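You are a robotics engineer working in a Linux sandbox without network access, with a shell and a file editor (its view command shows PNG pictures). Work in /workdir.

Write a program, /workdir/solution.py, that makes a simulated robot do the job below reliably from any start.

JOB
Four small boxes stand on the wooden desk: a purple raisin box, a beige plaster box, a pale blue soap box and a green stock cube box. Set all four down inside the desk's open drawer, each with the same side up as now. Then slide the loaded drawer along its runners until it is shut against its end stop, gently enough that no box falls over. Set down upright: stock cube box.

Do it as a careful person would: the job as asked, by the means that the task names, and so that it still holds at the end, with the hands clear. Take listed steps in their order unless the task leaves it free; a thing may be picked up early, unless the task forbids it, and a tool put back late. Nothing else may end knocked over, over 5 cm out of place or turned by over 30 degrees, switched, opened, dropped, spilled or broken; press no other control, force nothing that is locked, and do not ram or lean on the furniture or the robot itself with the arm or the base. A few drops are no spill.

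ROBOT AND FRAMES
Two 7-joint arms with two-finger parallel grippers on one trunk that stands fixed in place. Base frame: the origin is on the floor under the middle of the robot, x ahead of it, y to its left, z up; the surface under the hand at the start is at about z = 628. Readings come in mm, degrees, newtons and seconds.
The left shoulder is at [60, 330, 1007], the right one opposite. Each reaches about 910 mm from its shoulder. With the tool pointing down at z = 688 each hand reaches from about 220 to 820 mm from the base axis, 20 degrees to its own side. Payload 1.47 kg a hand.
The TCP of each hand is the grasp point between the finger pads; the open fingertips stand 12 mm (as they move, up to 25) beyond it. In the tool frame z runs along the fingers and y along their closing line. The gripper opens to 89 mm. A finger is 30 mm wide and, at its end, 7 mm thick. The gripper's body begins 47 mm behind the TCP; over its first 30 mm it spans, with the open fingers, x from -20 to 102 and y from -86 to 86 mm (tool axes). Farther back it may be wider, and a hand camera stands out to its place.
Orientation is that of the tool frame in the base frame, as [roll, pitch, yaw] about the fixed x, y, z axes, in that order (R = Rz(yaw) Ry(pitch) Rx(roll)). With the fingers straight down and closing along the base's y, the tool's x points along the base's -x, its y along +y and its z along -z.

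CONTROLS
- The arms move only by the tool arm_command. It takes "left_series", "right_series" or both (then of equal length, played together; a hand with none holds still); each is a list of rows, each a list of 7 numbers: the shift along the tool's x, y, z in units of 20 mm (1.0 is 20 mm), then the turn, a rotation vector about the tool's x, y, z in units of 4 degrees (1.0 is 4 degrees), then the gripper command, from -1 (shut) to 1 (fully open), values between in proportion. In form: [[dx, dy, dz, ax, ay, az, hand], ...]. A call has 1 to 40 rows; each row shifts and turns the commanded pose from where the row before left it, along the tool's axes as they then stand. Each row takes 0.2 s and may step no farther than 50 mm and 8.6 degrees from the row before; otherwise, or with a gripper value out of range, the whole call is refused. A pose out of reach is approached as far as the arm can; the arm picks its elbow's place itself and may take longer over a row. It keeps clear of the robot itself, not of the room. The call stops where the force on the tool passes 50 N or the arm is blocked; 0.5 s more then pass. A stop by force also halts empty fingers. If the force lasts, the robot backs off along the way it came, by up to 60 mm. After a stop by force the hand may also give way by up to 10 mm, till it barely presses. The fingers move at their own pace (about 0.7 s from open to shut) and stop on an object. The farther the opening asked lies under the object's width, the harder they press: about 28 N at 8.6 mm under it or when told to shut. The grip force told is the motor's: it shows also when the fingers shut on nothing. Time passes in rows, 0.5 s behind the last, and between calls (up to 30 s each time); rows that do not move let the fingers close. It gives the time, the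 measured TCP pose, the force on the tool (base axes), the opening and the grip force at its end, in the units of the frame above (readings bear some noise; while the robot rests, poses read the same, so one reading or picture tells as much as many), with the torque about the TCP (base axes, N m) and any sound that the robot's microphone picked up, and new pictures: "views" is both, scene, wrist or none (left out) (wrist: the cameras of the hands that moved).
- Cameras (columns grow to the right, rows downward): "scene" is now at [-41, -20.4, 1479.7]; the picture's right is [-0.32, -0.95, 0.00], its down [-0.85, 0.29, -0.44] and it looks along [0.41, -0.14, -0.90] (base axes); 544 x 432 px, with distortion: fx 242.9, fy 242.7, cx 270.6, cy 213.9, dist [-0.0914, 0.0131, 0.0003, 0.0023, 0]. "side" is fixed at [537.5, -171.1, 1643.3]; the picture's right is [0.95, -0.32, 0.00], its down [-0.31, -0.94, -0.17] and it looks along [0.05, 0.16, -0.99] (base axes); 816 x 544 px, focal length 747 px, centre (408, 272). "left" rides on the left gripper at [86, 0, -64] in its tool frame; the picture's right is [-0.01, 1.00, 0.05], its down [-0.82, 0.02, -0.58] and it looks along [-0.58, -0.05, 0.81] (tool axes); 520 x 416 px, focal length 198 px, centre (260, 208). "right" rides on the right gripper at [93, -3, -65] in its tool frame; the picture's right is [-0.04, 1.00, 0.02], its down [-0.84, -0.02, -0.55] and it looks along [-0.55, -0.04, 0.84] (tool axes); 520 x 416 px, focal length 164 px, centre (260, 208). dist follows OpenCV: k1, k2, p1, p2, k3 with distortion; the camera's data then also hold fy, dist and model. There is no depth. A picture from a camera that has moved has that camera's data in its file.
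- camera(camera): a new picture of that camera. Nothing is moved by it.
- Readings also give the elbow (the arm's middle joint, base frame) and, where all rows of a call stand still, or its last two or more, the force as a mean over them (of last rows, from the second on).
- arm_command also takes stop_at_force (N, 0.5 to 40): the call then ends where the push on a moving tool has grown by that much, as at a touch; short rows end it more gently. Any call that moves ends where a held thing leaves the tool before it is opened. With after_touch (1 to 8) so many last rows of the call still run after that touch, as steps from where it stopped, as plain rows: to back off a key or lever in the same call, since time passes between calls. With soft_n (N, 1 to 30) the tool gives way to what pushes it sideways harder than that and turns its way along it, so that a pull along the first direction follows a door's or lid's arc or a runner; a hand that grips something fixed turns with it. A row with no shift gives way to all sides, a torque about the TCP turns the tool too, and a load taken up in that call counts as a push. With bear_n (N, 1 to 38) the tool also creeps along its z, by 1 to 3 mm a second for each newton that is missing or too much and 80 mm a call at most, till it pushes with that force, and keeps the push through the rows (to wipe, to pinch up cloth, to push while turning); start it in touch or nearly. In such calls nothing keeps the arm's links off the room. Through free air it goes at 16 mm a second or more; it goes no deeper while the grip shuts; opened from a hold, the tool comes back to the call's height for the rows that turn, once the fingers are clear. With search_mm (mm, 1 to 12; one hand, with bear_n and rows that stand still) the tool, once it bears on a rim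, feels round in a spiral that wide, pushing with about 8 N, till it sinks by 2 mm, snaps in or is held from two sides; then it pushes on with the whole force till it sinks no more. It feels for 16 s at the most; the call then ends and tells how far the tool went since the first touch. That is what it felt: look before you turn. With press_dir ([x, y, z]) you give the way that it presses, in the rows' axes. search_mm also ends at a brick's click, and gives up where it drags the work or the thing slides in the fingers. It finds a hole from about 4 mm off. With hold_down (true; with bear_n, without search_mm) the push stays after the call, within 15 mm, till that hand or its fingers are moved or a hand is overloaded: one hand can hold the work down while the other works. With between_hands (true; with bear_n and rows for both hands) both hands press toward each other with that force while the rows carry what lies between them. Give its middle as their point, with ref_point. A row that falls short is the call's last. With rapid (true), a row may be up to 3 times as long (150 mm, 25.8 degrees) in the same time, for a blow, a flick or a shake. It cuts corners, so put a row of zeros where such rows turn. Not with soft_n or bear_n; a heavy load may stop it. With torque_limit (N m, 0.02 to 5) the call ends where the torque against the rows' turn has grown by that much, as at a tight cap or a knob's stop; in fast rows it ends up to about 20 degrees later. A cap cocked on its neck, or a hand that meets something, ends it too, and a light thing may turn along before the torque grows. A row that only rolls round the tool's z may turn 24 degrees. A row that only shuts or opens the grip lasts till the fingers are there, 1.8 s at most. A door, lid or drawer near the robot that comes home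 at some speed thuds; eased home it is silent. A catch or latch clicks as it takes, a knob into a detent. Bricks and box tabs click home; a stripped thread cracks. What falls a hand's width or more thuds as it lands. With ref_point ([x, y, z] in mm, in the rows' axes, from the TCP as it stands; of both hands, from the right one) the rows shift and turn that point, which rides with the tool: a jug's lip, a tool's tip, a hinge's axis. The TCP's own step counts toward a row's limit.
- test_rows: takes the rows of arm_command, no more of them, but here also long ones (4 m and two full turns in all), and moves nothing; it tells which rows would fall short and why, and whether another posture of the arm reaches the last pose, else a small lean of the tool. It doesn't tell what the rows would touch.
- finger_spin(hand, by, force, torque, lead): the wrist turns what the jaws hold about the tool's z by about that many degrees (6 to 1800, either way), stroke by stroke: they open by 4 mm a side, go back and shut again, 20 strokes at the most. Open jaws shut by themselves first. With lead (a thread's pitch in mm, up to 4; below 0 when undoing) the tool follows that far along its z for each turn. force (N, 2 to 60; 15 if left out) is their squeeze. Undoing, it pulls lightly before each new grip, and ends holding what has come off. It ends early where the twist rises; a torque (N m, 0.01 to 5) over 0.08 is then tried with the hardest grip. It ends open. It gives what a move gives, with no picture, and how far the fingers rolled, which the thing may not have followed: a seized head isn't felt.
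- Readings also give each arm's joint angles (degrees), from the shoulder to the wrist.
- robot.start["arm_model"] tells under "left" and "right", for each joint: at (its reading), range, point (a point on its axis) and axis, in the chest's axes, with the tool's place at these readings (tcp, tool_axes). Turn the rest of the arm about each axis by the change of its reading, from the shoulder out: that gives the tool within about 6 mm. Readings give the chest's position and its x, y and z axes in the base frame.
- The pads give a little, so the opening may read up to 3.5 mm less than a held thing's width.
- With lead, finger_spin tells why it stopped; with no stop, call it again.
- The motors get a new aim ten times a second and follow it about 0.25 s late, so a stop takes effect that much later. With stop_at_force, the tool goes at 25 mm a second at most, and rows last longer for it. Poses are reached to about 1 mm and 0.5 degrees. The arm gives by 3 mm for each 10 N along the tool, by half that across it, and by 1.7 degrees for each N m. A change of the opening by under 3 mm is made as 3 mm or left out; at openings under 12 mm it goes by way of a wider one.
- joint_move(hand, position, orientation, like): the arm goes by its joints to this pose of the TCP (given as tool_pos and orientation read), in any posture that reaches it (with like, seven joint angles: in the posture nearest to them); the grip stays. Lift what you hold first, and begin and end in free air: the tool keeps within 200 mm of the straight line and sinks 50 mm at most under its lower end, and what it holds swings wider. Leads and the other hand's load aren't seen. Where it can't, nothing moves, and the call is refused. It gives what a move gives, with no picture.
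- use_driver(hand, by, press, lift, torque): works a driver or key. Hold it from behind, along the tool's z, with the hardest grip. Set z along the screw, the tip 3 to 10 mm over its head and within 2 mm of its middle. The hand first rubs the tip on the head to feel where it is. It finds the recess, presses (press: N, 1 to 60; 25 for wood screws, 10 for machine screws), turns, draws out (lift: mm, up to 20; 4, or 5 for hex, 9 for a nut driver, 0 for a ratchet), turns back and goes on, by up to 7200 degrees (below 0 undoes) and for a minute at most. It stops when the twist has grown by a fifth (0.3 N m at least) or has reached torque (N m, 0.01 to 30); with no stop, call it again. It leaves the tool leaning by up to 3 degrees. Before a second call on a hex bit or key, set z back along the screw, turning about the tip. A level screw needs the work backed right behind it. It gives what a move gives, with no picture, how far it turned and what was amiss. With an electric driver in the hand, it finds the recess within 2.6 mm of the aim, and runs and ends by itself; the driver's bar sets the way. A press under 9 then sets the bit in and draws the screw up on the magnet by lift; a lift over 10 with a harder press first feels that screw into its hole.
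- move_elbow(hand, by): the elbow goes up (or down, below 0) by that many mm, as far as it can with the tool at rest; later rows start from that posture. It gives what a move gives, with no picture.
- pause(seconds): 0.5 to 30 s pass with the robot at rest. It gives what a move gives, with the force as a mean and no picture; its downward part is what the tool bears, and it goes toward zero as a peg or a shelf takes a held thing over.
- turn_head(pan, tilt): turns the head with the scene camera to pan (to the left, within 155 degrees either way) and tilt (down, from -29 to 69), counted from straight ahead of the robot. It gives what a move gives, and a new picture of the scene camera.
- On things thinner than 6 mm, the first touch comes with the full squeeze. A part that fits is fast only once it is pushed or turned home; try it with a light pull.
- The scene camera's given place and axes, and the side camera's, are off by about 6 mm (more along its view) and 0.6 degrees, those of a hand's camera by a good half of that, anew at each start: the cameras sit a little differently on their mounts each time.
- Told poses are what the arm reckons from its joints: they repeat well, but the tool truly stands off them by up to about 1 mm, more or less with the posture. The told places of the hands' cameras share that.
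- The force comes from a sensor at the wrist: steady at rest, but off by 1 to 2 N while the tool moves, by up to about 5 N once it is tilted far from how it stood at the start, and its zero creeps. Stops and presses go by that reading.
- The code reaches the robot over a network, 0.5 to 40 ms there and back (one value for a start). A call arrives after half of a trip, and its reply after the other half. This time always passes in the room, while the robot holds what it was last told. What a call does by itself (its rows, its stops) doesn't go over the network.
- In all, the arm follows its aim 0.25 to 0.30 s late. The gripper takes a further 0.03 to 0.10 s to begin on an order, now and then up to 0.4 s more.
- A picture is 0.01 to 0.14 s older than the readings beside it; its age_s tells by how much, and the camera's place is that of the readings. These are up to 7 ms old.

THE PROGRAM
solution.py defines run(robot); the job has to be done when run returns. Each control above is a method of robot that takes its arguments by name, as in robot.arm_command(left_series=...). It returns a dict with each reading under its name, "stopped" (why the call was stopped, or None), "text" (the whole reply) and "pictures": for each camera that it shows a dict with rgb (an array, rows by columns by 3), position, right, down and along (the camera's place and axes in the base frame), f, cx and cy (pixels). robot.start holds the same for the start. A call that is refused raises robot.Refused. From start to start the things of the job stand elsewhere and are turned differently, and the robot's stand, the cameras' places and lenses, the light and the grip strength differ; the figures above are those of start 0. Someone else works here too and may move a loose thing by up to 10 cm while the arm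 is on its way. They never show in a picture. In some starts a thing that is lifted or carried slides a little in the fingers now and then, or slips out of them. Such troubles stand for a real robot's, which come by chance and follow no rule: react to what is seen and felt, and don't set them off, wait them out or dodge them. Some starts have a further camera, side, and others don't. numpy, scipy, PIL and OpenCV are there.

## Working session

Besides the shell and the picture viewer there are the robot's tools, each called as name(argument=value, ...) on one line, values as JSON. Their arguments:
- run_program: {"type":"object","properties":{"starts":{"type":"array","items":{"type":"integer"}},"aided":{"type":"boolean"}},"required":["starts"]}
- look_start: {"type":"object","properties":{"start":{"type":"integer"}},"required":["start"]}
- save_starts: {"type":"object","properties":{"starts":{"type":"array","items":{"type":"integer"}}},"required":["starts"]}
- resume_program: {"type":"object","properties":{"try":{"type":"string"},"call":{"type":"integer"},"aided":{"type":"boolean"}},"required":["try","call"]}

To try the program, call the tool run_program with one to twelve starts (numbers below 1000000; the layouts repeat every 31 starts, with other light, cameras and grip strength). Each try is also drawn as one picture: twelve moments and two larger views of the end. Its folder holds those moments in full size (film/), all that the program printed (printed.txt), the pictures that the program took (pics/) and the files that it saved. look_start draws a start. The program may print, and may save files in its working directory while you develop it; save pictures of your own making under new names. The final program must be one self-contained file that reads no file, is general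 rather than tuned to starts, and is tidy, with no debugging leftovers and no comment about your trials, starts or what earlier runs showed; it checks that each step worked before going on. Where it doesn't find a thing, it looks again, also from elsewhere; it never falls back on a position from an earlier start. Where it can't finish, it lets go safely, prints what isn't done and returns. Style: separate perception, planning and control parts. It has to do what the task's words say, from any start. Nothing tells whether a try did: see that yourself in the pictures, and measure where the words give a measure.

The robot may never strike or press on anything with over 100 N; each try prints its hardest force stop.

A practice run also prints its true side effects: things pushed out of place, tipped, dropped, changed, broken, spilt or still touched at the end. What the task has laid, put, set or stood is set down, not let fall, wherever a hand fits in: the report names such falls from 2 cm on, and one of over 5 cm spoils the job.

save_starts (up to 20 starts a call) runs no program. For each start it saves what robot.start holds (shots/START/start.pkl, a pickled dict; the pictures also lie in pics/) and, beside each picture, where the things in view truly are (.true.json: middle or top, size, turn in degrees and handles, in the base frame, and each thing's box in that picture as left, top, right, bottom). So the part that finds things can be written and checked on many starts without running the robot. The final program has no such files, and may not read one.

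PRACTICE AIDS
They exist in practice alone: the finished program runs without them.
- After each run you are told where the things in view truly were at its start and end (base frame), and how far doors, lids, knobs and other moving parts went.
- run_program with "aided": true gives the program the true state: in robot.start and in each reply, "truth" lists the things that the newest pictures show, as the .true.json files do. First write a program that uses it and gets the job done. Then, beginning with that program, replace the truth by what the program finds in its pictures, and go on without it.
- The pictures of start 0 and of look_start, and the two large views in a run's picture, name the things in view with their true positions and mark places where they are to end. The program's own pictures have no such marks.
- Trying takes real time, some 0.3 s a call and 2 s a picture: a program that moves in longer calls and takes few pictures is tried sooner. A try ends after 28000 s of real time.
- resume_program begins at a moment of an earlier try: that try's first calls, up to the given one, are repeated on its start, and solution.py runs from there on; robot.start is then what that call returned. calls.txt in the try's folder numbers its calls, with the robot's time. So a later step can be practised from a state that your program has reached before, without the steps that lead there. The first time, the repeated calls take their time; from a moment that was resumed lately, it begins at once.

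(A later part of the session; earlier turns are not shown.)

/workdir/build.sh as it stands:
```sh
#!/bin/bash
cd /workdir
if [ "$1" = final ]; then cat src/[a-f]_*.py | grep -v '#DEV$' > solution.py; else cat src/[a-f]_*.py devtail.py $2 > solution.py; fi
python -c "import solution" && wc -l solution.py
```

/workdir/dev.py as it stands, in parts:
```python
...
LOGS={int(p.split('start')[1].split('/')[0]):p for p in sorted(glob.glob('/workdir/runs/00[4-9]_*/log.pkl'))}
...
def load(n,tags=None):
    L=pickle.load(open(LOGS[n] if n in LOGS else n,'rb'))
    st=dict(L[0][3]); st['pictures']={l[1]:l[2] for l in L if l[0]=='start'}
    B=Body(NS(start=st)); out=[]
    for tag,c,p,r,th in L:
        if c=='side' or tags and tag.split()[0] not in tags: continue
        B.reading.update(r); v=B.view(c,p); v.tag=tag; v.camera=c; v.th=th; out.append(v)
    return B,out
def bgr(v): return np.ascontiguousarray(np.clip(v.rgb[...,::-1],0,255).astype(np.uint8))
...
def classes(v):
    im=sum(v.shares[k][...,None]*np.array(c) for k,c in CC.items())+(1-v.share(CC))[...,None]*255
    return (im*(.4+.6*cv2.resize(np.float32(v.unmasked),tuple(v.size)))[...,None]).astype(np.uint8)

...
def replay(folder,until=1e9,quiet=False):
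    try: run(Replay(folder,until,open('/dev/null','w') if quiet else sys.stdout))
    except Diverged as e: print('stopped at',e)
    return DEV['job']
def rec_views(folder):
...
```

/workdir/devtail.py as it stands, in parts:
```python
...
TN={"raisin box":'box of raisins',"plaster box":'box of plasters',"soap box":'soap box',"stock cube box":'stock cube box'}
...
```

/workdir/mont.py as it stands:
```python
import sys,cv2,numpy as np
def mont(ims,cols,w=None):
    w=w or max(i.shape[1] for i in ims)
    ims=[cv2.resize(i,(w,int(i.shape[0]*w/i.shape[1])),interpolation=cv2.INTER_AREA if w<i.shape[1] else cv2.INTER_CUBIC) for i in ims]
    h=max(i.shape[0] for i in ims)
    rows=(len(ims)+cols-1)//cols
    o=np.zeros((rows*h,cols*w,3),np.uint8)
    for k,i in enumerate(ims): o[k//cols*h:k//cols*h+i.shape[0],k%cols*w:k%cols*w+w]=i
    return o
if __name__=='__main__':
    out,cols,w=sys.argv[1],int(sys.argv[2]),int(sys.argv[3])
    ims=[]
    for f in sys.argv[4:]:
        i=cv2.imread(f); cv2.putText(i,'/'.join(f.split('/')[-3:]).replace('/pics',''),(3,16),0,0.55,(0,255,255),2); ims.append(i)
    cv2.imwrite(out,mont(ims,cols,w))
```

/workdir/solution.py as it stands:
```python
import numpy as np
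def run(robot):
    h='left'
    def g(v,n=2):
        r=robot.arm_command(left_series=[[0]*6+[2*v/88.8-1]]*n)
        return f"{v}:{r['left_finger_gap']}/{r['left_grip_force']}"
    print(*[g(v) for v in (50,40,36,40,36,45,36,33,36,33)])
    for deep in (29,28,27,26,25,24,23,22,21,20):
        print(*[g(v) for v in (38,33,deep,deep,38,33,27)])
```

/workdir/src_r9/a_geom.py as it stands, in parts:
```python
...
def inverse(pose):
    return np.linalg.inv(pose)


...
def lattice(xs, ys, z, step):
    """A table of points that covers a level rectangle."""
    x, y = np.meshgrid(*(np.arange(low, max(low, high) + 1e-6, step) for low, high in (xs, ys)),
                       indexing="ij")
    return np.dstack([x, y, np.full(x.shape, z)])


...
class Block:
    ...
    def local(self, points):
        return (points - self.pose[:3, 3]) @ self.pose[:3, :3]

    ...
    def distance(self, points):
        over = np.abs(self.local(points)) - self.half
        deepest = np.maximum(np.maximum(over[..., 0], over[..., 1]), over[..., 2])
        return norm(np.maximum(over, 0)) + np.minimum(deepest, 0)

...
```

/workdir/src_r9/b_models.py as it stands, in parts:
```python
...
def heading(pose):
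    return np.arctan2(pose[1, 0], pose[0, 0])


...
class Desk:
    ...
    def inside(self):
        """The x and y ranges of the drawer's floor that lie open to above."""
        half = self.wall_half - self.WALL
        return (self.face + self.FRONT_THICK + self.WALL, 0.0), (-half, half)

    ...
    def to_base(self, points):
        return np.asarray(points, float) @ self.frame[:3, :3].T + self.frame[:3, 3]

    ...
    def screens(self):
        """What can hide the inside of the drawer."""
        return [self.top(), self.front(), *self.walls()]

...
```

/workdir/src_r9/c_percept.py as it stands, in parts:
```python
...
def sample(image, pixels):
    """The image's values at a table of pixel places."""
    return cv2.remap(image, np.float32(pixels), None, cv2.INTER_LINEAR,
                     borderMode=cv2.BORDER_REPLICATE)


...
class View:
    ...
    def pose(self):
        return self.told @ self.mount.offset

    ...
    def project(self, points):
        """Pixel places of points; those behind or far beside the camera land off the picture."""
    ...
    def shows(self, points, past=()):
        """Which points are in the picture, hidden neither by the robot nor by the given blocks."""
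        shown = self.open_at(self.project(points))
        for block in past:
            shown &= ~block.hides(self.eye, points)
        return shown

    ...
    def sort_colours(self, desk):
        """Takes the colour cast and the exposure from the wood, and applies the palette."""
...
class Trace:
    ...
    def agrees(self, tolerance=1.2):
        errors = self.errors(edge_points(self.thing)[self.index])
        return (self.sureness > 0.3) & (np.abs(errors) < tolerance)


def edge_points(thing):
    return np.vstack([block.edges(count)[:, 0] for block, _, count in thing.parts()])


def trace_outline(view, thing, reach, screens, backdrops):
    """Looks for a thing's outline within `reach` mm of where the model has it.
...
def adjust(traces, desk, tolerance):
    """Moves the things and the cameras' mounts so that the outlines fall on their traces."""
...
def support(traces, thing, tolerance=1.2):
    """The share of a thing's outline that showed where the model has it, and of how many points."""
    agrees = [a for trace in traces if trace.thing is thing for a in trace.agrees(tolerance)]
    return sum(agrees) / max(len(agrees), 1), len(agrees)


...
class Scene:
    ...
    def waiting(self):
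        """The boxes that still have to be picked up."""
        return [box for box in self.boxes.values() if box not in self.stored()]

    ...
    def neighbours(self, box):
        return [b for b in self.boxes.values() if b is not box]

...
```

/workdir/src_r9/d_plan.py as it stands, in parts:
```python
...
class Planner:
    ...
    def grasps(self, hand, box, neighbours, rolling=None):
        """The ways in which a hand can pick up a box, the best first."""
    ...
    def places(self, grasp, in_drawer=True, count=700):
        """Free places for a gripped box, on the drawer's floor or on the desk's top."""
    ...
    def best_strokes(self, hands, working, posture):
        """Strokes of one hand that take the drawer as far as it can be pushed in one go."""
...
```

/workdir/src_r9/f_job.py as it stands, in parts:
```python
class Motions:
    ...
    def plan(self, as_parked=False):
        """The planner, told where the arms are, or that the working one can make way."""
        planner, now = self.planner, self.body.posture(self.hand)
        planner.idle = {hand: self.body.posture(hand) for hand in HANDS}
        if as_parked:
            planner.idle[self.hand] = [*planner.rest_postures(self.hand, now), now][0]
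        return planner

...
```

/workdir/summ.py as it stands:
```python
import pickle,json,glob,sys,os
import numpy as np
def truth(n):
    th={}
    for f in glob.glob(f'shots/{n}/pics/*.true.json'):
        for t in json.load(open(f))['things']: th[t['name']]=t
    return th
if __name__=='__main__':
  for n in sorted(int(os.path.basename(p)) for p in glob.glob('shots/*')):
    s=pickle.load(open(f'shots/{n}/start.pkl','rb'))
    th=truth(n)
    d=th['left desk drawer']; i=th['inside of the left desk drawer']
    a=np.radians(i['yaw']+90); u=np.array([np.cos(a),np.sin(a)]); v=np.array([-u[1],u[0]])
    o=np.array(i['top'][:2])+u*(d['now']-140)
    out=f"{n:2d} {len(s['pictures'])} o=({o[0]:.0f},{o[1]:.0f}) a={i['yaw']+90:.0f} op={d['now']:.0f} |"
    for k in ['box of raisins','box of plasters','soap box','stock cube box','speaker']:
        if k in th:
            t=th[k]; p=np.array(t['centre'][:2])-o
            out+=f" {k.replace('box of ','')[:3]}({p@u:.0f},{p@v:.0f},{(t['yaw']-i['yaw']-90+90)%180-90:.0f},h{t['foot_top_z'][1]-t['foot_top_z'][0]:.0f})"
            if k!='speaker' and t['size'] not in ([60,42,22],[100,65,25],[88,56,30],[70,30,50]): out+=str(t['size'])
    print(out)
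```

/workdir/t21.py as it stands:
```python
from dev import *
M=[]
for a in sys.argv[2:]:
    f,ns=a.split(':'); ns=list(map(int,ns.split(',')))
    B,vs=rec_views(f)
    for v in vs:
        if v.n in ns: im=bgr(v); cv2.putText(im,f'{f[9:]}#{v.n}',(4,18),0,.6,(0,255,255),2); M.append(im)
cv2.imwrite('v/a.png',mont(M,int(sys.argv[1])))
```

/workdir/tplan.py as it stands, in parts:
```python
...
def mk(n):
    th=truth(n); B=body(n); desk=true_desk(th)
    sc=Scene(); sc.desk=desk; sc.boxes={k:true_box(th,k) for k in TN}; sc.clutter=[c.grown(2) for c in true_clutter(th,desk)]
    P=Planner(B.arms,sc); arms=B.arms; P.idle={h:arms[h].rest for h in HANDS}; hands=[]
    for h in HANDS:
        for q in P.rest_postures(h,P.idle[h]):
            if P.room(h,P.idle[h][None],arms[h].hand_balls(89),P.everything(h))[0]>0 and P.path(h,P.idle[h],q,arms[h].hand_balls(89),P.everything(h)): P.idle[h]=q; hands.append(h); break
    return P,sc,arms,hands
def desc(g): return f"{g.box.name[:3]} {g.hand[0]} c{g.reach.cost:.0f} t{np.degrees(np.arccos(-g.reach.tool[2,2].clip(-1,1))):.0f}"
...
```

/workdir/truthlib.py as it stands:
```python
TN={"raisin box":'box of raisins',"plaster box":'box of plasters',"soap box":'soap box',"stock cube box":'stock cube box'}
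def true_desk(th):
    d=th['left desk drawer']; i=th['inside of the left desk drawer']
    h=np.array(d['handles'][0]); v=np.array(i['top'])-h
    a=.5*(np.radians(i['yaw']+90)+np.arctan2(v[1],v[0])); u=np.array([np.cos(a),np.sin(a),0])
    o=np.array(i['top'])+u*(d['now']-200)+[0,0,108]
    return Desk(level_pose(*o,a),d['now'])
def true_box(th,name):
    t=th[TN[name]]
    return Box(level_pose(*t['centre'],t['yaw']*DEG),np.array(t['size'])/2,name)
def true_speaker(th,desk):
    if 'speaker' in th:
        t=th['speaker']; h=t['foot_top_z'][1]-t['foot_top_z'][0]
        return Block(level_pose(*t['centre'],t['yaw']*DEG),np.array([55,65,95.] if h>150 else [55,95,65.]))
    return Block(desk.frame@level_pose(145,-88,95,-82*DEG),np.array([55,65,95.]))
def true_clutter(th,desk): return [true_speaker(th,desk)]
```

resume_program(try="009_start141", call=68)

```text
start 141: the program ran to its end; ended at 204 s after 80 calls; force stops 0; side effects: stock box is still touched; picture: runs/010_start141/film.png
truly, at the start (base frame, mm): box of raisins middle [370.0, 600.0, 753.0], turned 113.0 degrees; inside of the left desk drawer top [482.0, 343.0, 634.0], turned -42.0 degrees; box of plasters middle [514.0, 554.0, 755.0], turned -74.0 degrees; soap box middle [590.0, 453.0, 757.0], turned 48.0 degrees; stock cube box middle [570.0, 660.0, 767.0], turned -179.0 degrees; left desk drawer middle [476.0, 337.0, 649.0], slid to 288.6 (shut 0.0, open 300.0); speaker middle [703.0, 459.0, 837.0], turned -34.0 degrees
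truly, at the end (base frame, mm): box of raisins middle [370.0, 600.0, 753.0], turned 113.0 degrees; inside of the left desk drawer top [482.0, 343.0, 634.0], turned -42.0 degrees; box of plasters middle [542.0, 222.0, 647.0], turned -42.0 degrees; soap box middle [590.0, 453.0, 757.0], turned 48.0 degrees; stock cube box middle [570.0, 659.0, 767.0], turned -179.0 degrees; left desk drawer middle [476.0, 337.0, 649.0], slid to 288.6 (shut 0.0, open 300.0); speaker middle [703.0, 459.0, 837.0], turned -34.0 degrees; storage box middle [858.0, 341.0, 817.0], turned -42.0 degrees; storage box lid middle [858.0, 341.0, 898.0], turned -42.0 degrees
truly, parts that move: left desk drawer slides from 0 (shut) to 300 (open) mm: 288.6 at the start, 288.6 to 288.6 on the way, 288.6 at the end
50:49.9/0.0 40:40.0/0.1 36:36.0/0.1 40:40.0/0.1 36:36.0/0.1 45:45.0/0.0 36:36.0/0.1 33:32.9/0.0 36:36.0/0.1 33:32.9/0.0
38:38.1/0.1 33:32.9/0.1 29:29.4/1.5 29:29.4/1.8 38:38.4/0.0 33:33.5/0.1 27:28.8/5.4
38:37.5/0.0 33:33.5/0.0 28:29.1/3.6 28:29.1/3.5 38:38.1/0.0 33:32.9/0.2 27:28.8/4.5
38:37.5/0.1 33:32.9/0.0 27:28.8/5.3 27:28.8/5.2 38:37.5/0.0 33:32.5/0.0 27:28.8/5.5
38:37.5/0.0 33:32.5/0.1 26:28.5/7.8 26:28.5/7.1 38:38.4/0.2 33:33.2/0.1 27:28.8/6.3
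38:38.4/0.0 33:33.2/0.1 25:28.5/10.2 25:28.5/9.7 38:38.1/0.0 33:32.9/0.1 27:28.8/4.8
38:37.5/0.1 33:32.9/0.1 24:27.9/13.2 24:27.9/13.7 38:37.5/0.0 33:32.9/0.1 27:28.8/5.4
38:37.5/0.0 33:32.5/0.1 23:27.6/15.8 23:27.6/15.5 38:38.1/0.2 33:33.2/0.1 27:28.5/3.8
38:38.4/0.1 33:33.2/0.1 22:26.7/14.8 22:26.7/14.5 38:38.4/0.1 33:33.5/0.0 27:27.3/0.1
38:38.4/0.1 33:33.2/0.2 21:25.1/15.6 21:25.1/15.3 38:38.1/0.1 33:32.9/0.0 27:27.3/0.3
38:38.1/0.1 33:33.2/0.0 20:25.1/16.7 20:25.1/16.4 38:37.5/0.0 33:32.9/0.2 27:27.3/0.5
```

```bash
cd /workdir && ./build.sh final; for s in 136 138 143 148; do echo == $s; cut -c1-150 runs/009_start$s/say.txt | grep -v " off \| err \|confirm\| held \| grip \| set "| awk '!s[$3 $4 $5]++ || $3!="found"'; done; python t21.py 3 009_start141:$(grep -m3 camera runs/009_start141/calls.txt | cut -d' ' -f1 | paste -sd,) 009_start136:$(grep -m3 camera runs/009_start136/calls.txt | cut -d' ' -f1 | paste -sd,) 009_start148:$(grep -m3 camera runs/009_start148/calls.txt | cut -d' ' -f1 | paste -sd,)
```

```text
2377 solution.py
== 136
[22 #13] found raisin box False 0.73 119 [ 49.5 232.2  10.9] [60.2 41.8 21.9] 0
[22 #13] found soap box False 0.95 116 [37.  79.4 15. ] [88.  56.2 29.9] 0
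[22 #13] found stock cube box False 1.0 82 [201.8 224.9  25.1] [69.6 29.7 50.1] 0
[58 #42] plan raisin box left cost 0.0 tilt 0 room 16.0 gap 73 
[65 #45] TROUBLE the raisin box does not show where it was expected
[88 #66] side raisin box [0. 0. 1.] [([0, 0, -1], -0.25), ([0, 0, -1], -0.04), ([0, 0, 1], 0.22), ([0, 0, 1], 0.59)]
[162 #125] plan soap box left cost 0.1 tilt 0 room 16.0 gap 88 
[198 #145] plan raisin box left cost 0.2 tilt 14 room 16.0 gap 74 
[235 #165] plan stock cube box left cost 2.1 tilt 36 room 16.0 gap 61 
== 138
[19 #12] found raisin box False 0.77 115 [ 31.6 216.4  11. ] [60.6 41.7 21.9] 0
[19 #12] found plaster box False 0.9 101 [266.6 123.2  12.4] [99.9 65.4 24.8] 0
[19 #12] found soap box False 0.83 116 [27.8 -5.6 15. ] [88.4 56.5 30. ] 0
[19 #12] found stock cube box False 0.78 67 [115.2 118.5  24.8] [69.4 29.6 49.6] 0
[19 #12] plan raisin box left cost 0.0 tilt 0 room 16.0 gap 74 
[58 #32] plan stock cube box left cost 0.2 tilt 14 room 16.0 gap 62 
[97 #51] plan soap box left cost 1.1 tilt 28 room 16.0 gap 88 
[132 #71] drag plaster box left inf [-109.8    7.     0. ] [ 0.7 -0.  -0.7]
[163 #90] side plaster box [0. 0. 1.] [([0, 0, -1], -0.14), ([0, 0, -1], 0.0), ([0, 0, 1], 0.1), ([0, 0, 1], 0.58)]
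[163 #90] drag plaster box left inf [-106.6  -27.1    0. ] [ 0.3 -0.  -0.9]
[193 #108] side plaster box [0. 0. 1.] [([0, 0, -1], -0.14), ([0, 0, -1], -0.11), ([0, 0, 1], 0.12), ([0, 0, 1], 0.54)]
[193 #108] TROUBLE no box can be gripped
[205 #118] TROUBLE no box can be gripped
[216 #128] TROUBLE no box can be gripped
== 143
[20 #15] found raisin box False 0.87 113 [69.6 91.2 11.2] [61.8 42.9 22.2] 0
[20 #15] found plaster box False 1.0 91 [219.7 200.5  12.5] [101.1  66.   24.9] 0
[20 #15] found soap box False 0.92 118 [64.3 -6.8 15.1] [89.1 57.2 30.1] 0
[20 #15] found stock cube box False 0.91 111 [202.7  55.9  24.8] [69.4 29.4 49.5] 0
[20 #15] plan raisin box right cost 0.0 tilt 0 room 16.0 gap 75 
[46 #26] TROUBLE the raisin box slipped out of the fingers
[68 #45] side raisin box [0. 0. 1.] [([0, 0, -1], -0.17), ([0, 0, -1], 0.06), ([0, 0, 1], 0.01), ([0, 0, 1], 0.55)]
[68 #45] plan raisin box right cost 0.0 tilt 0 room 16.0 gap 75 
[108 #65] plan stock cube box right cost 0.0 tilt 0 room 16.0 gap 61 
[146 #86] plan soap box right cost 0.7 tilt 21 room 8.6 gap 81 
[183 #106] plan plaster box left cost 0.2 tilt 14 room 11.6 gap 89 
== 148
[20 #15] found raisin box False 0.46 79 [122.9 201.8  11. ] [60.2 42.  22. ] 0
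[20 #15] found plaster box False 0.73 97 [216.7 199.2  12.5] [99.5 65.4 25. ] 0
[20 #15] found soap box False 0.77 123 [64.3 -6.6 15. ] [87.9 55.8 30. ] 0
[20 #15] found stock cube box False 0.9 105 [167.7  31.   25. ] [68.9 29.5 49.8] 0
[20 #15] plan raisin box right cost 0.5 tilt 21 room 12.0 gap 66 
[60 #35] drag plaster box right 10.0 [-97.8 -50.3   0. ] [ 0.5  0.3 -0.8]
[95 #55] side plaster box [0. 0. 1.] [([0, 0, -1], 0.0), ([0, 0, -1], 0.0), ([0, 0, 1], 0.1), ([0, 0, 1], 0.55)]
[95 #55] TROUBLE no box can be gripped
[110 #67] TROUBLE no box can be gripped
[124 #79] TROUBLE no box can be gripped
```

View /workdir/v/a.png

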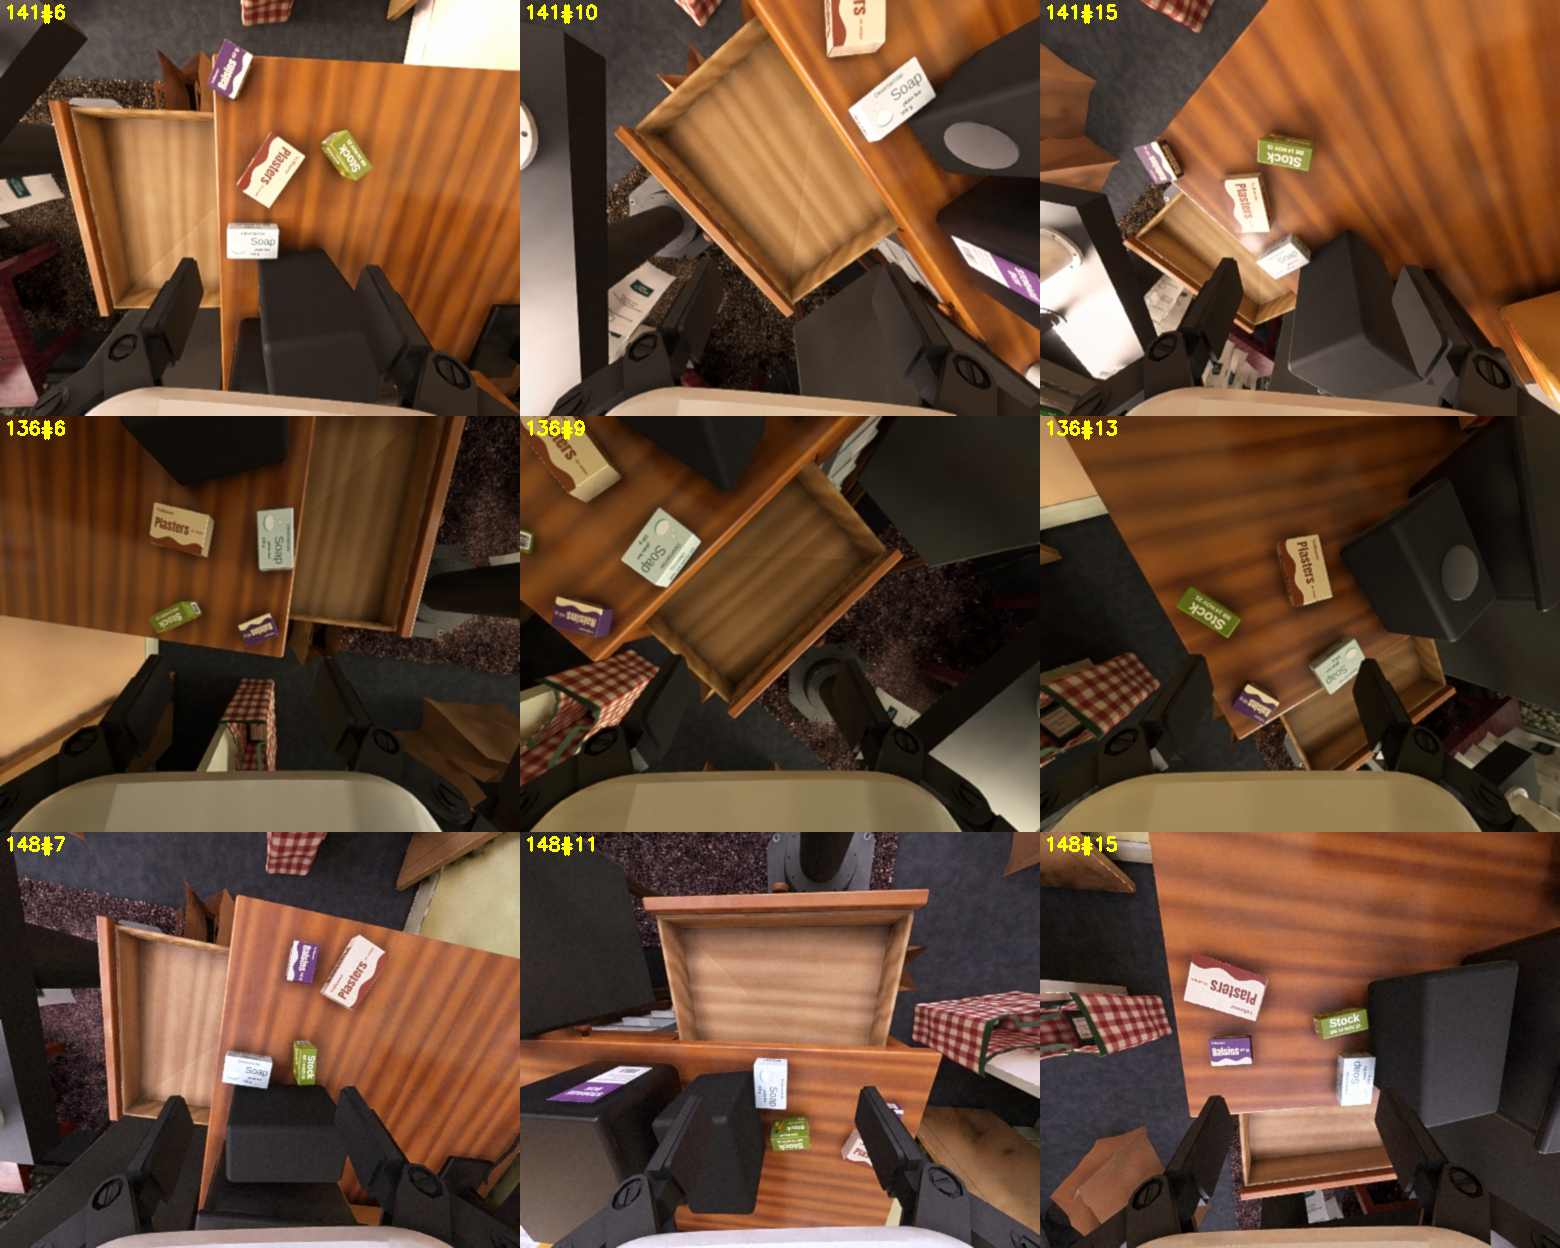

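```bash
cd /workdir && ls shots | wc -l; cat > t27.py <<'E'
from dev import *
np.set_printoptions(precision=2,suppress=True,linewidth=220,floatmode='fixed',sign=' ')
out={}
def firsts():
    for f in sorted(glob.glob('runs/0*/rec.pkl')):
        f=f.split('/')[1]; B,vs=rec_views(f); V=list(itertools.islice(vs,3))
        if len(V)==3 and V[-1].th: yield f,V,V[-1].th
    for n in LOGS:
        B,V=load(n); V=[v for v in V if v.camera in HANDS and v.tag!='start'][:3]; yield str(n),V,truth(n)
for f,V,th in firsts():
    try: d=true_desk(th); bx={k:true_box(th,k) for k in TN}
    except KeyError: continue
    def tones(p,past=()): return np.vstack([sample(v.tones,v.project(p))[v.shows(p,past)] for v in V])
    top=np.median(tones(d.to_base(lattice((10,420),(-30,270),0,12))),0); fl=np.median(tones(d.to_base(lattice((d.face+30,0),d.inside[1],d.floor+1,12)),d.screens()),0)
    o=[top,fl]
    for k in ('plaster box','soap box'):
        t=tones(bx[k].at(lattice((-.7,.7),(-.7,.7),1,.1))); o.append(np.median(t[t[:,2]>np.percentile(t[:,2],55)],0))
    o=np.array(o); o[1:,2]-=top[2]; out[f]=o
pickle.dump(out,open('v/tones.pkl','wb'))
for f,o in sorted(out.items(),key=lambda x:x[1][2,1]): print(f'{f[-8:]:9s}',*o)
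E
python t27.py
```

```text
40
25        [ 0.55  0.71  4.70] [ 0.30  0.39  0.43] [ 0.02  0.01  0.85] [ 0.02 -0.01  0.86]
start148  [ 0.47  0.35  4.77] [ 0.27  0.20  0.30] [ 0.06  0.01  0.71] [-0.02 -0.01  0.78]
start104  [ 0.53  0.55  4.40] [ 0.33  0.34  0.31] [ 0.09  0.02  1.04] [ 0.02 -0.04  1.03]
17        [ 0.35  0.41  4.78] [ 0.13  0.27  0.43] [-0.01  0.02  0.77] [-0.01 -0.00  0.79]
11        [ 0.63  0.68  4.37] [ 0.42  0.47  0.34] [ 0.15  0.05  1.02] [ 0.07 -0.00  1.06]
start138  [ 0.47  0.51  4.62] [ 0.28  0.31  0.35] [ 0.12  0.05  0.77] [ 0.04 -0.04  0.82]
start143  [ 0.51  0.70  4.60] [ 0.35  0.43  0.26] [ 0.13  0.05  0.85] [ 0.06 -0.08  0.92]
start142  [ 0.48  0.59  4.55] [ 0.29  0.36  0.35] [ 0.06  0.06  0.91] [ 0.01 -0.05  0.94]
_start98  [ 0.49  0.47  4.68] [ 0.26  0.28  0.46] [ 0.04  0.07  0.84] [-0.00 -0.00  0.89]
start121  [ 0.51  0.47  4.64] [ 0.26  0.25  0.44] [ 0.07  0.07  0.80] [-0.00 -0.00  0.93]
start101  [ 0.39  0.52  4.63] [ 0.21  0.36  0.30] [ 0.01  0.07  0.83] [-0.04  0.03  0.84]
start102  [ 0.60  0.41  4.34] [ 0.42  0.30  0.14] [ 0.21  0.09  0.91] [ 0.09 -0.07  1.01]
13        [ 0.47  0.77  4.61] [ 0.25  0.44  0.43] [ 0.04  0.09  0.89] [-0.02  0.01  0.87]
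12        [ 0.41  0.46  4.41] [ 0.26  0.33  0.17] [ 0.12  0.11  0.76] [-0.01 -0.04  1.05]
_start26  [ 0.38  0.60  4.49] [ 0.18  0.34  0.39] [ 0.06  0.11  0.92] [-0.05 -0.02  0.99]
start108  [ 0.37  0.55  4.43] [ 0.17  0.34  0.42] [ 0.04  0.11  0.85] [-0.08 -0.03  0.95]
_start93  [ 0.46  0.61  4.61] [ 0.28  0.40  0.28] [ 0.11  0.12  0.81] [ 0.01 -0.01  0.89]
_start94  [ 0.55  0.66  4.34] [ 0.35  0.40  0.33] [ 0.21  0.12  0.92] [ 0.04 -0.04  1.12]
3         [ 0.40  0.61  4.73] [ 0.20  0.37  0.40] [ 0.06  0.12  0.73] [-0.01 -0.00  0.84]
start103  [ 0.44  0.79  4.56] [ 0.25  0.46  0.42] [ 0.02  0.12  0.96] [-0.03 -0.01  0.98]
start141  [ 0.52  0.65  4.67] [ 0.31  0.44  0.30] [ 0.02  0.12  0.84] [ 0.01  0.03  0.88]
_start96  [ 0.49  0.44  4.64] [ 0.28  0.32  0.38] [ 0.10  0.12  0.76] [-0.00 -0.00  0.93]
9         [ 0.50  0.53  4.74] [ 0.31  0.38  0.22] [ 0.05  0.13  0.74] [-0.00  0.02  0.79]
start140  [ 0.43  0.59  4.61] [ 0.23  0.40  0.32] [ 0.02  0.13  0.76] [-0.03  0.01  0.84]
start139  [ 0.51  0.54  4.35] [ 0.33  0.37  0.30] [ 0.18  0.14  0.86] [ 0.01 -0.06  1.05]
21        [ 0.51  0.77  4.36] [ 0.30  0.46  0.33] [ 0.09  0.14  0.95] [-0.02  0.00  1.00]
0         [ 0.47  0.60  4.44] [ 0.28  0.40  0.37] [ 0.12  0.15  0.84] [-0.01 -0.01  1.06]
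start145  [ 0.33  0.70  4.57] [ 0.16  0.45  0.38] [ 0.02  0.16  0.85] [-0.05  0.05  0.88]
14        [ 0.34  0.62  4.25] [ 0.22  0.44  0.03] [ 0.09  0.18  0.85] [-0.05 -0.04  1.01]
_start14  [ 0.35  0.62  4.25] [ 0.22  0.44  0.03] [ 0.09  0.18  0.86] [-0.05 -0.04  1.01]
start144  [ 0.42  0.73  4.62] [ 0.28  0.51  0.19] [ 0.07  0.19  0.83] [-0.00  0.00  0.94]
_start97  [ 0.46  0.59  4.61] [ 0.26  0.41  0.37] [ 0.09  0.19  0.76] [-0.00  0.04  0.84]
_start95  [ 0.52  0.64  4.33] [ 0.32  0.47  0.25] [ 0.15  0.19  0.86] [-0.02  0.03  1.15]
start137  [ 0.43  0.64  4.57] [ 0.26  0.45  0.32] [ 0.06  0.21  0.83] [-0.03  0.07  0.93]
24        [ 0.36  0.79  4.31] [ 0.20  0.53  0.19] [ 0.04  0.21  0.92] [-0.11 -0.00  0.99]
start154  [ 0.47  0.90  4.46] [ 0.28  0.57  0.35] [ 0.10  0.22  0.87] [-0.01  0.05  0.95]
19        [ 0.40  0.53  4.57] [ 0.22  0.43  0.14] [-0.02  0.22  0.80] [-0.11  0.05  0.93]
_start19  [ 0.41  0.53  4.57] [ 0.22  0.43  0.13] [-0.02  0.22  0.80] [-0.11  0.05  0.93]
start100  [ 0.62  0.82  4.55] [ 0.44  0.57  0.15] [ 0.17  0.22  0.83] [ 0.06 -0.00  0.96]
8         [ 0.61  0.90  4.25] [ 0.46  0.64  0.12] [ 0.19  0.25  0.96] [ 0.06  0.05  1.02]
_start99  [ 0.55  0.57  4.48] [ 0.34  0.44  0.23] [ 0.15  0.26  0.75] [-0.00  0.05  0.95]
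start136  [ 0.53  0.72  4.11] [ 0.37  0.59  0.14] [ 0.17  0.42  0.91] [-0.01  0.16  1.14]
```

```bash
cd /workdir && cat > t28.py <<'E'
from dev import *
M=[]
for a in sys.argv[1:]:
    f,ns,name=a.split(':'); ns=list(map(int,ns.split(','))); name=[k for k in TN if k.startswith(name)][0]
    B,vs=rec_views(f)
    for v in vs:
        if v.n in ns:
            d=true_desk(v.th); v.sort_colours(d); b=true_box(v.th,name)
            for reach in (9,5,3): tr=trace_outline(v,b,reach,[],[]); tr and adjust(tr,d,1.)
            p=v.project(b.at(CORNERS)); c=p.mean(0); r=max(np.abs(p-c).max()*1.3,30); k=130/r
            A=np.float32([[k,0,130-k*c[0]],[0,k,130-k*c[1]]])
            im,cl=(cv2.warpAffine(x,A,(260,260),flags=cv2.INTER_CUBIC) for x in (bgr(v),classes(v)))
            for t in tr:
                for q,ok in zip(v.project(edge_points(b)[t.index]),t.agrees()): cv2.circle(im,tuple((k*(q-c)+130).astype(int).tolist()),1,(0,255,0) if ok else (0,0,255),-1)
            cv2.putText(im,f'{f[9:]}#{v.n} {support(tr,b)[0]:.2f}',(4,14),0,.45,(0,255,255),1); M+=[im,cl]
        if v.n>=max(ns): break
cv2.imwrite('v/a.png',mont(M,6))
E
python t28.py 009_start148:7,15:rai 009_start141:6,15:rai 009_start136:6,45:rai 009_start136:6,9,13:pla 009_start139:51,56:pla 009_start139:22:sto
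```

```text
(no output)
```

View /workdir/v/a.png

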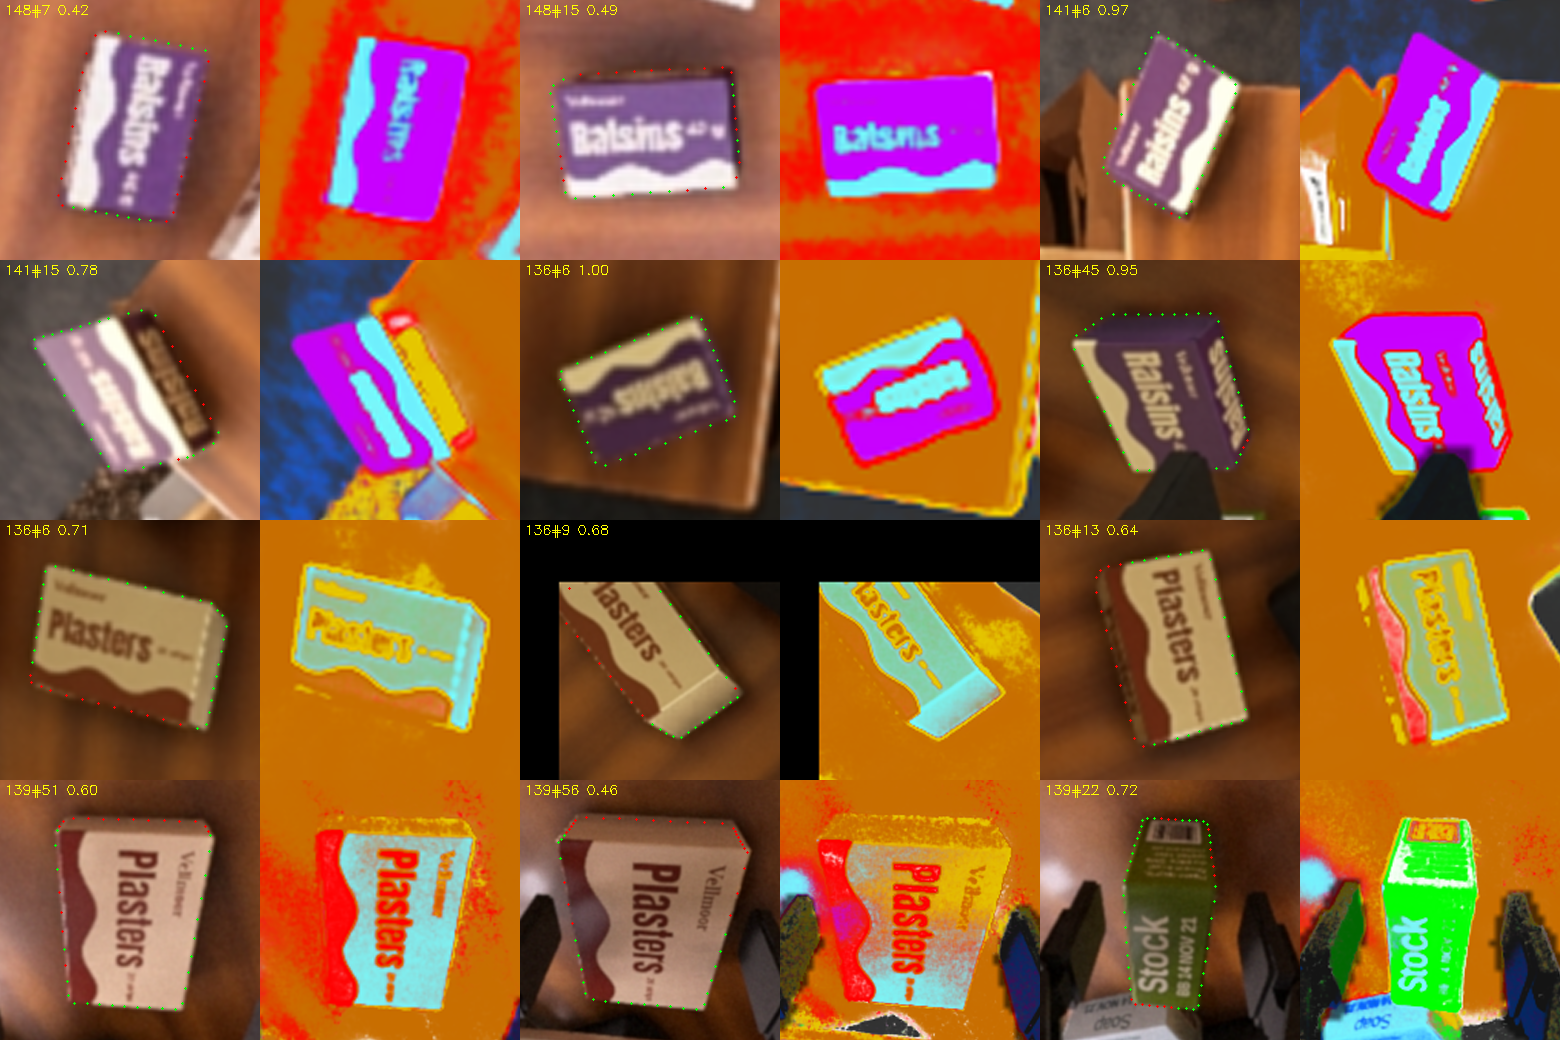

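```bash
cd /workdir && cat > t29.py <<'E'
from dev import *
# replay up to a call, and store the planner's state
for a in sys.argv[1:]:
    f,n=a.split(':'); job=replay(f,until=int(n),quiet=True); sc=job.scene; sc.traces=[]; sc.prints={}
    P=job.motions.plan(as_parked=True); pickle.dump((P,job.hands,job.motions.hand),open(f'v/state_{f[9:]}_{n}.pkl','wb'))
E
(python t29.py 009_start138:12 009_start138:71 009_start138:108 & python t29.py 009_start148:55 009_start143:143; wait); cat > t30.py <<'E'
from tplan import *
def state(k):
    P,hands,h=pickle.load(open(f'v/state_{k}.pkl','rb')); sc=P.scene; d=sc.desk
    print('==',k,hands,h,'open',round(d.opening),[(x,d.local(P.arms[x].shoulder)) for x in HANDS])
    for b in list(sc.boxes.values())+sc.clutter: print('  ',getattr(b,'name','clutter'),d.local(b.pose[:3,3]),2*b.half,round(np.degrees(heading(inverse(d.frame)@b.pose))))
    return P,sc,d,hands,h
if __name__=='__main__':
  for k in sys.argv[1:]:
    P,sc,d,hands,h=state(k)
    for b in sc.waiting():
        for x in hands:
            g=P.grasps(x,b,sc.neighbours(b)); print('  ',b.name,x,len(g),[(desc(y),round(y.room,1),len(P.places(y))) for y in g[:3]])
E
python t30.py 138_71 138_108 148_55 143_143
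```

```text
Looking again, as no box can be gripped.
stopped at 56
Looking again, as the raisin box slipped out of the fingers.
Giving up, as the drawer's face is out of reach.
stopped at 144
stopped at 13
stopped at 72
Looking again, as no box can be gripped.
stopped at 109
== 138_71 ['left', 'right'] left open 224 [('left', array([-329. ,  728.3,  267.1])), ('right', array([-766.4,  234.1,  267.1]))]
   plaster box [266.7 123.4  12.4] [100.   65.4  24.9] 180
   raisin box [-96.1 155.6 -97.7] [60.  42.4 22. ] 90
   stock cube box [-127.5   79.   -84. ] [68.  30.1 49.4] 90
   soap box [-71.7  -5.7 -93.7] [88.  56.3 30. ] -45
   clutter [ 148.9 -116.8  100.1] [132. 176. 200.] 0
   plaster box left 79 [('pla l c7 t54', np.float64(11.7), 0), ('pla l c8 t45', np.float64(8.6), 0), ('pla l c8 t46', np.float64(9.9), 0)]
   plaster box right 0 []
== 138_108 ['left', 'right'] left open 224 [('left', array([-327.6,  728.9,  267.1])), ('right', array([-765.9,  235.5,  267.1]))]
   raisin box [-96. 155. -96.] [60.  42.6 22. ] 90
   stock cube box [-127.8   77.1  -82.1] [68.6 29.9 49.7] 90
   soap box [-71.5  -5.8 -92.1] [88.  56.3 29.8] -45
   plaster box [ 92.5 248.6  12.5] [100.3  64.3  24.9] -175
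   clutter [ 149. -117.  100.] [132. 176. 200.] 0
   plaster box left 352 [('pla l c0 t0', np.float64(12.2), 0), ('pla l c0 t0', np.float64(12.2), 0), ('pla l c0 t7', np.float64(12.2), 0)]
   plaster box right 173 [('pla r c2 t36', np.float64(12.2), 2), ('pla r c2 t36', np.float64(12.2), 4), ('pla r c2 t45', np.float64(12.2), 1)]
== 148_55 ['right', 'left'] right open 256 [('left', array([-500.4,  446.1,  262.7])), ('right', array([-500.2, -213.9,  262.7]))]
   soap box [64.2 -6.4 15. ] [87.4 55.6 29.9] -180
   stock cube box [167.3  30.9  24.9] [68.7 29.2 49.7] -78
   raisin box [-139.1  112.5  -97.1] [59.5 42.4 22. ] 0
   plaster box [121.5 150.4  12.5] [100.1  65.2  25.1] -106
   clutter [156.6 -89.4 100. ] [210. 212. 200.] 32
   clutter [ 53.2 142.  100. ] [246.  40. 200.] 88
   clutter [ 80.8 -72.7 100. ] [266.  20. 200.] 85
   clutter [ 152. -176.  100.] [258.  58. 200.] 0
   soap box right 0 []
   soap box left 0 []
   stock cube box right 0 []
   stock cube box left 0 []
   plaster box right 0 []
   plaster box left 0 []
== 143_143 ['right', 'left'] left open 277 [('left', array([-479.9,  465.6,  275. ])), ('right', array([-430.5, -192.6,  275. ]))]
   raisin box [-98.8 142.4 -97. ] [58.9 42.7 22.1] -90
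   stock cube box [-178.4   89.   -83.4] [68.2 28.9 49.3] -180
   soap box [-100.1 -136.1  -93. ] [88.2 56.3 30.1] 89
   plaster box [-111.7  -23.2  -95.7] [100.4  64.7  24.9] -90
   clutter [ 151. -120.  100.] [130. 170. 200.] 4
```

```bash
cd /workdir && cat > t31.py <<'E'
from tplan import *
for n in range(31):
    P,sc,arms,hands=mk(n); sc.boxes={}; d=sc.desk; o=f'{n:2d} o{d.opening:.0f} bar {P.trunk[0].distance(d.to_base(lattice((17,17),(-217,217),-31,434))).ravel()} '
    for op in (200,250,275,300):
        d.opening=op; s=P.best_strokes(hands,hands[0],P.idle[hands[0]])
        o+=f'| {op}: '+(f'{len(s)} {s[0].hand[0]} u{s[0].until:.0f} c{s[0].cost:.1f} t{np.degrees(np.arccos(-s[0].touch[2,2].clip(-1,1))):.0f} ' if s else 'NONE ')
    print(o)
E
python t31.py; python - <<'E'
from summ import truth
import os
print(sorted((n%31,n,round(truth(n)['left desk drawer']['now'])) for n in map(int,os.listdir('shots')) if n%31<9))
E
```

```text
 0 o278 bar [427.9 397.8] | 200: 41 r u0 c1.6 t42 | 250: 421 l u88 c1.3 t0 | 275: 200 l u96 c1.3 t12 | 300: 77 l u105 c1.3 t12 
 1 o275 bar [534.8 279.3] | 200: 158 l u0 c1.3 t52 | 250: 128 l u0 c1.7 t52 | 275: 108 l u0 c1.8 t52 | 300: 99 l u0 c2.0 t42 
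 2 o211 bar [382.1 368.1] | 200: 2 r u0 c4.4 t42 | 250: 209 l u88 c1.3 t0 | 275: 107 l u96 c1.3 t0 | 300: 24 l u105 c1.3 t0 
 3 o229 bar [573.1 323.5] | 200: 235 r u0 c1.5 t52 | 250: 227 r u0 c1.6 t52 | 275: 217 r u0 c1.6 t52 | 300: 212 r u0 c1.7 t52 
 4 o267 bar [558.6 277.4] | 200: 196 l u0 c1.3 t52 | 250: 164 l u0 c1.4 t52 | 275: 155 l u0 c1.5 t52 | 300: 143 l u0 c1.6 t42 
 5 o267 bar [713.5 422. ] | 200: 186 r u0 c1.8 t42 | 250: 194 r u0 c1.7 t42 | 275: 192 r u0 c1.7 t42 | 300: 191 r u0 c1.7 t42 
 6 o224 bar [589.3 303.7] | 200: 239 r u0 c1.5 t52 | 250: 233 r u0 c1.7 t52 | 275: 230 r u0 c1.7 t52 | 300: 225 r u0 c1.7 t52 
 7 o229 bar [503.4 249.5] | 200: 135 l u0 c1.4 t52 | 250: 111 l u0 c1.6 t52 | 275: 102 l u0 c1.7 t52 | 300: 98 l u0 c1.8 t52 
 8 o200 bar [786. 445.] | 200: 141 r u0 c1.8 t42 | 250: 146 r u0 c1.7 t42 | 275: 155 r u0 c1.7 t52 | 300: 153 r u0 c1.6 t52 
 9 o206 bar [543.  232.1] | 200: 223 r u0 c1.5 t52 | 250: 219 r u0 c1.6 t52 | 275: 213 r u0 c1.7 t52 | 300: 212 r u0 c1.7 t52 
10 o294 bar [422.6 415.6] | 200: 46 r u0 c1.6 t42 | 250: 583 l u88 c1.3 t0 | 275: 347 l u96 c1.3 t0 | 300: 232 l u105 c1.3 t0 
11 o226 bar [783.6 350.8] | 200: 73 l u0 c1.8 t52 | 250: 61 l u0 c1.8 t42 | 275: 54 l u0 c2.4 t52 | 300: 41 l u0 c2.5 t42 
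12 o247 bar [534.7 503.6] | 200: 87 l u0 c2.4 t42 | 250: 74 l u0 c2.4 t42 | 275: 48 l u0 c2.7 t42 | 300: 30 l u0 c2.5 t42 
13 o255 bar [465.3 479.2] | 200: 82 l u0 c2.3 t52 | 250: 38 l u0 c2.6 t42 | 275: 25 l u0 c3.1 t42 | 300: 2 l u0 c4.5 t42 
14 o225 bar [766.9 477. ] | 200: 104 l u0 c1.7 t42 | 250: 105 l u0 c1.7 t42 | 275: 100 l u0 c1.7 t42 | 300: 97 l u0 c1.7 t42 
15 o276 bar [526.7 222.8] | 200: 155 l u0 c1.4 t52 | 250: 128 l u0 c1.7 t52 | 275: 117 l u0 c1.8 t52 | 300: 114 l u0 c1.9 t52 
16 o228 bar [478.9 474.1] | 200: 76 l u0 c2.3 t52 | 250: 33 l u0 c2.7 t42 | 275: 20 l u0 c2.8 t42 | 300: 4 l u0 c3.6 t42 
17 o289 bar [535.9 238.2] | 200: 160 l u0 c1.3 t52 | 250: 132 l u0 c1.6 t42 | 275: 123 l u0 c1.8 t52 | 300: 115 l u0 c1.9 t52 
18 o235 bar [338.9 376.9] | 200: 1 r u0 c4.9 t42 | 250: 216 l u88 c1.1 t12 | 275: 91 l u96 c1.6 t12 | 300: 9 l u105 c2.5 t0 
19 o277 bar [326.2 357.3] | 200: 314 l u70 c1.3 t12 | 250: 74 l u88 c1.4 t12 | 275: 12 l u96 c2.5 t0 | 300: NONE 
20 o200 bar [401.1 393.1] | 200: 15 l u0 c3.2 t42 | 250: 374 l u88 c1.3 t0 | 275: 248 l u96 c1.3 t0 | 300: 140 l u105 c1.3 t0 
21 o233 bar [800.3 514.9] | 200: 116 r u0 c2.3 t42 | 250: 124 r u0 c2.1 t52 | 275: 123 r u0 c2.0 t52 | 300: 130 r u0 c1.9 t52 
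22 o292 bar [777.  343.1] | 200: 71 l u0 c1.8 t42 | 250: 39 l u0 c2.4 t42 | 275: 33 l u0 c2.4 t42 | 300: 19 l u0 c3.4 t52 
23 o200 bar [636.1 334.1] | 200: 77 l u0 c1.8 t42 | 250: 50 l u0 c1.8 t42 | 275: 33 l u0 c2.2 t42 | 300: 162 r u0 c1.4 t52 
24 o256 bar [398.2 398.2] | 200: 32 r u0 c2.2 t42 | 250: 413 l u88 c1.3 t0 | 275: 269 l u96 c1.3 t0 | 300: 163 l u105 c1.3 t0 
25 o280 bar [808.5 376.2] | 200: 66 l u0 c2.4 t52 | 250: 40 l u0 c2.4 t42 | 275: 35 l u0 c2.4 t42 | 300: 21 l u0 c3.4 t52 
26 o294 bar [482. 452.] | 200: 113 l u0 c2.0 t52 | 250: 34 l u0 c2.3 t42 | 275: 14 l u0 c2.9 t42 | 300: 1 r u0 c5.4 t42 
27 o210 bar [445.7 398.6] | 200: 41 l u0 c2.3 t42 | 250: 2 l u0 c3.8 t42 | 275: 410 l u96 c1.3 t0 | 300: 186 l u105 c1.4 t12 
28 o292 bar [727.4 442. ] | 200: 166 r u0 c1.9 t42 | 250: 173 r u0 c1.8 t42 | 275: 178 r u0 c1.8 t42 | 300: 180 r u0 c1.7 t42 
29 o254 bar [514.3 254.6] | 200: 133 l u0 c1.5 t52 | 250: 110 l u0 c1.6 t52 | 275: 101 l u0 c1.7 t52 | 300: 95 l u0 c1.8 t52 
30 o200 bar [752.5 445.6] | 200: 159 r u0 c2.1 t42 | 250: 166 r u0 c1.9 t42 | 275: 168 r u0 c1.9 t42 | 300: 171 r u0 c1.8 t42 
[(0, 0, 278), (0, 31, 278), (1, 1, 275), (1, 32, 275), (2, 2, 211), (2, 33, 211), (3, 3, 229), (3, 34, 229), (4, 4, 267), (4, 35, 267), (5, 5, 267), (5, 36, 267), (6, 6, 224), (6, 37, 224), (7, 7, 229), (7, 38, 229), (8, 8, 200), (8, 39, 200)]
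```

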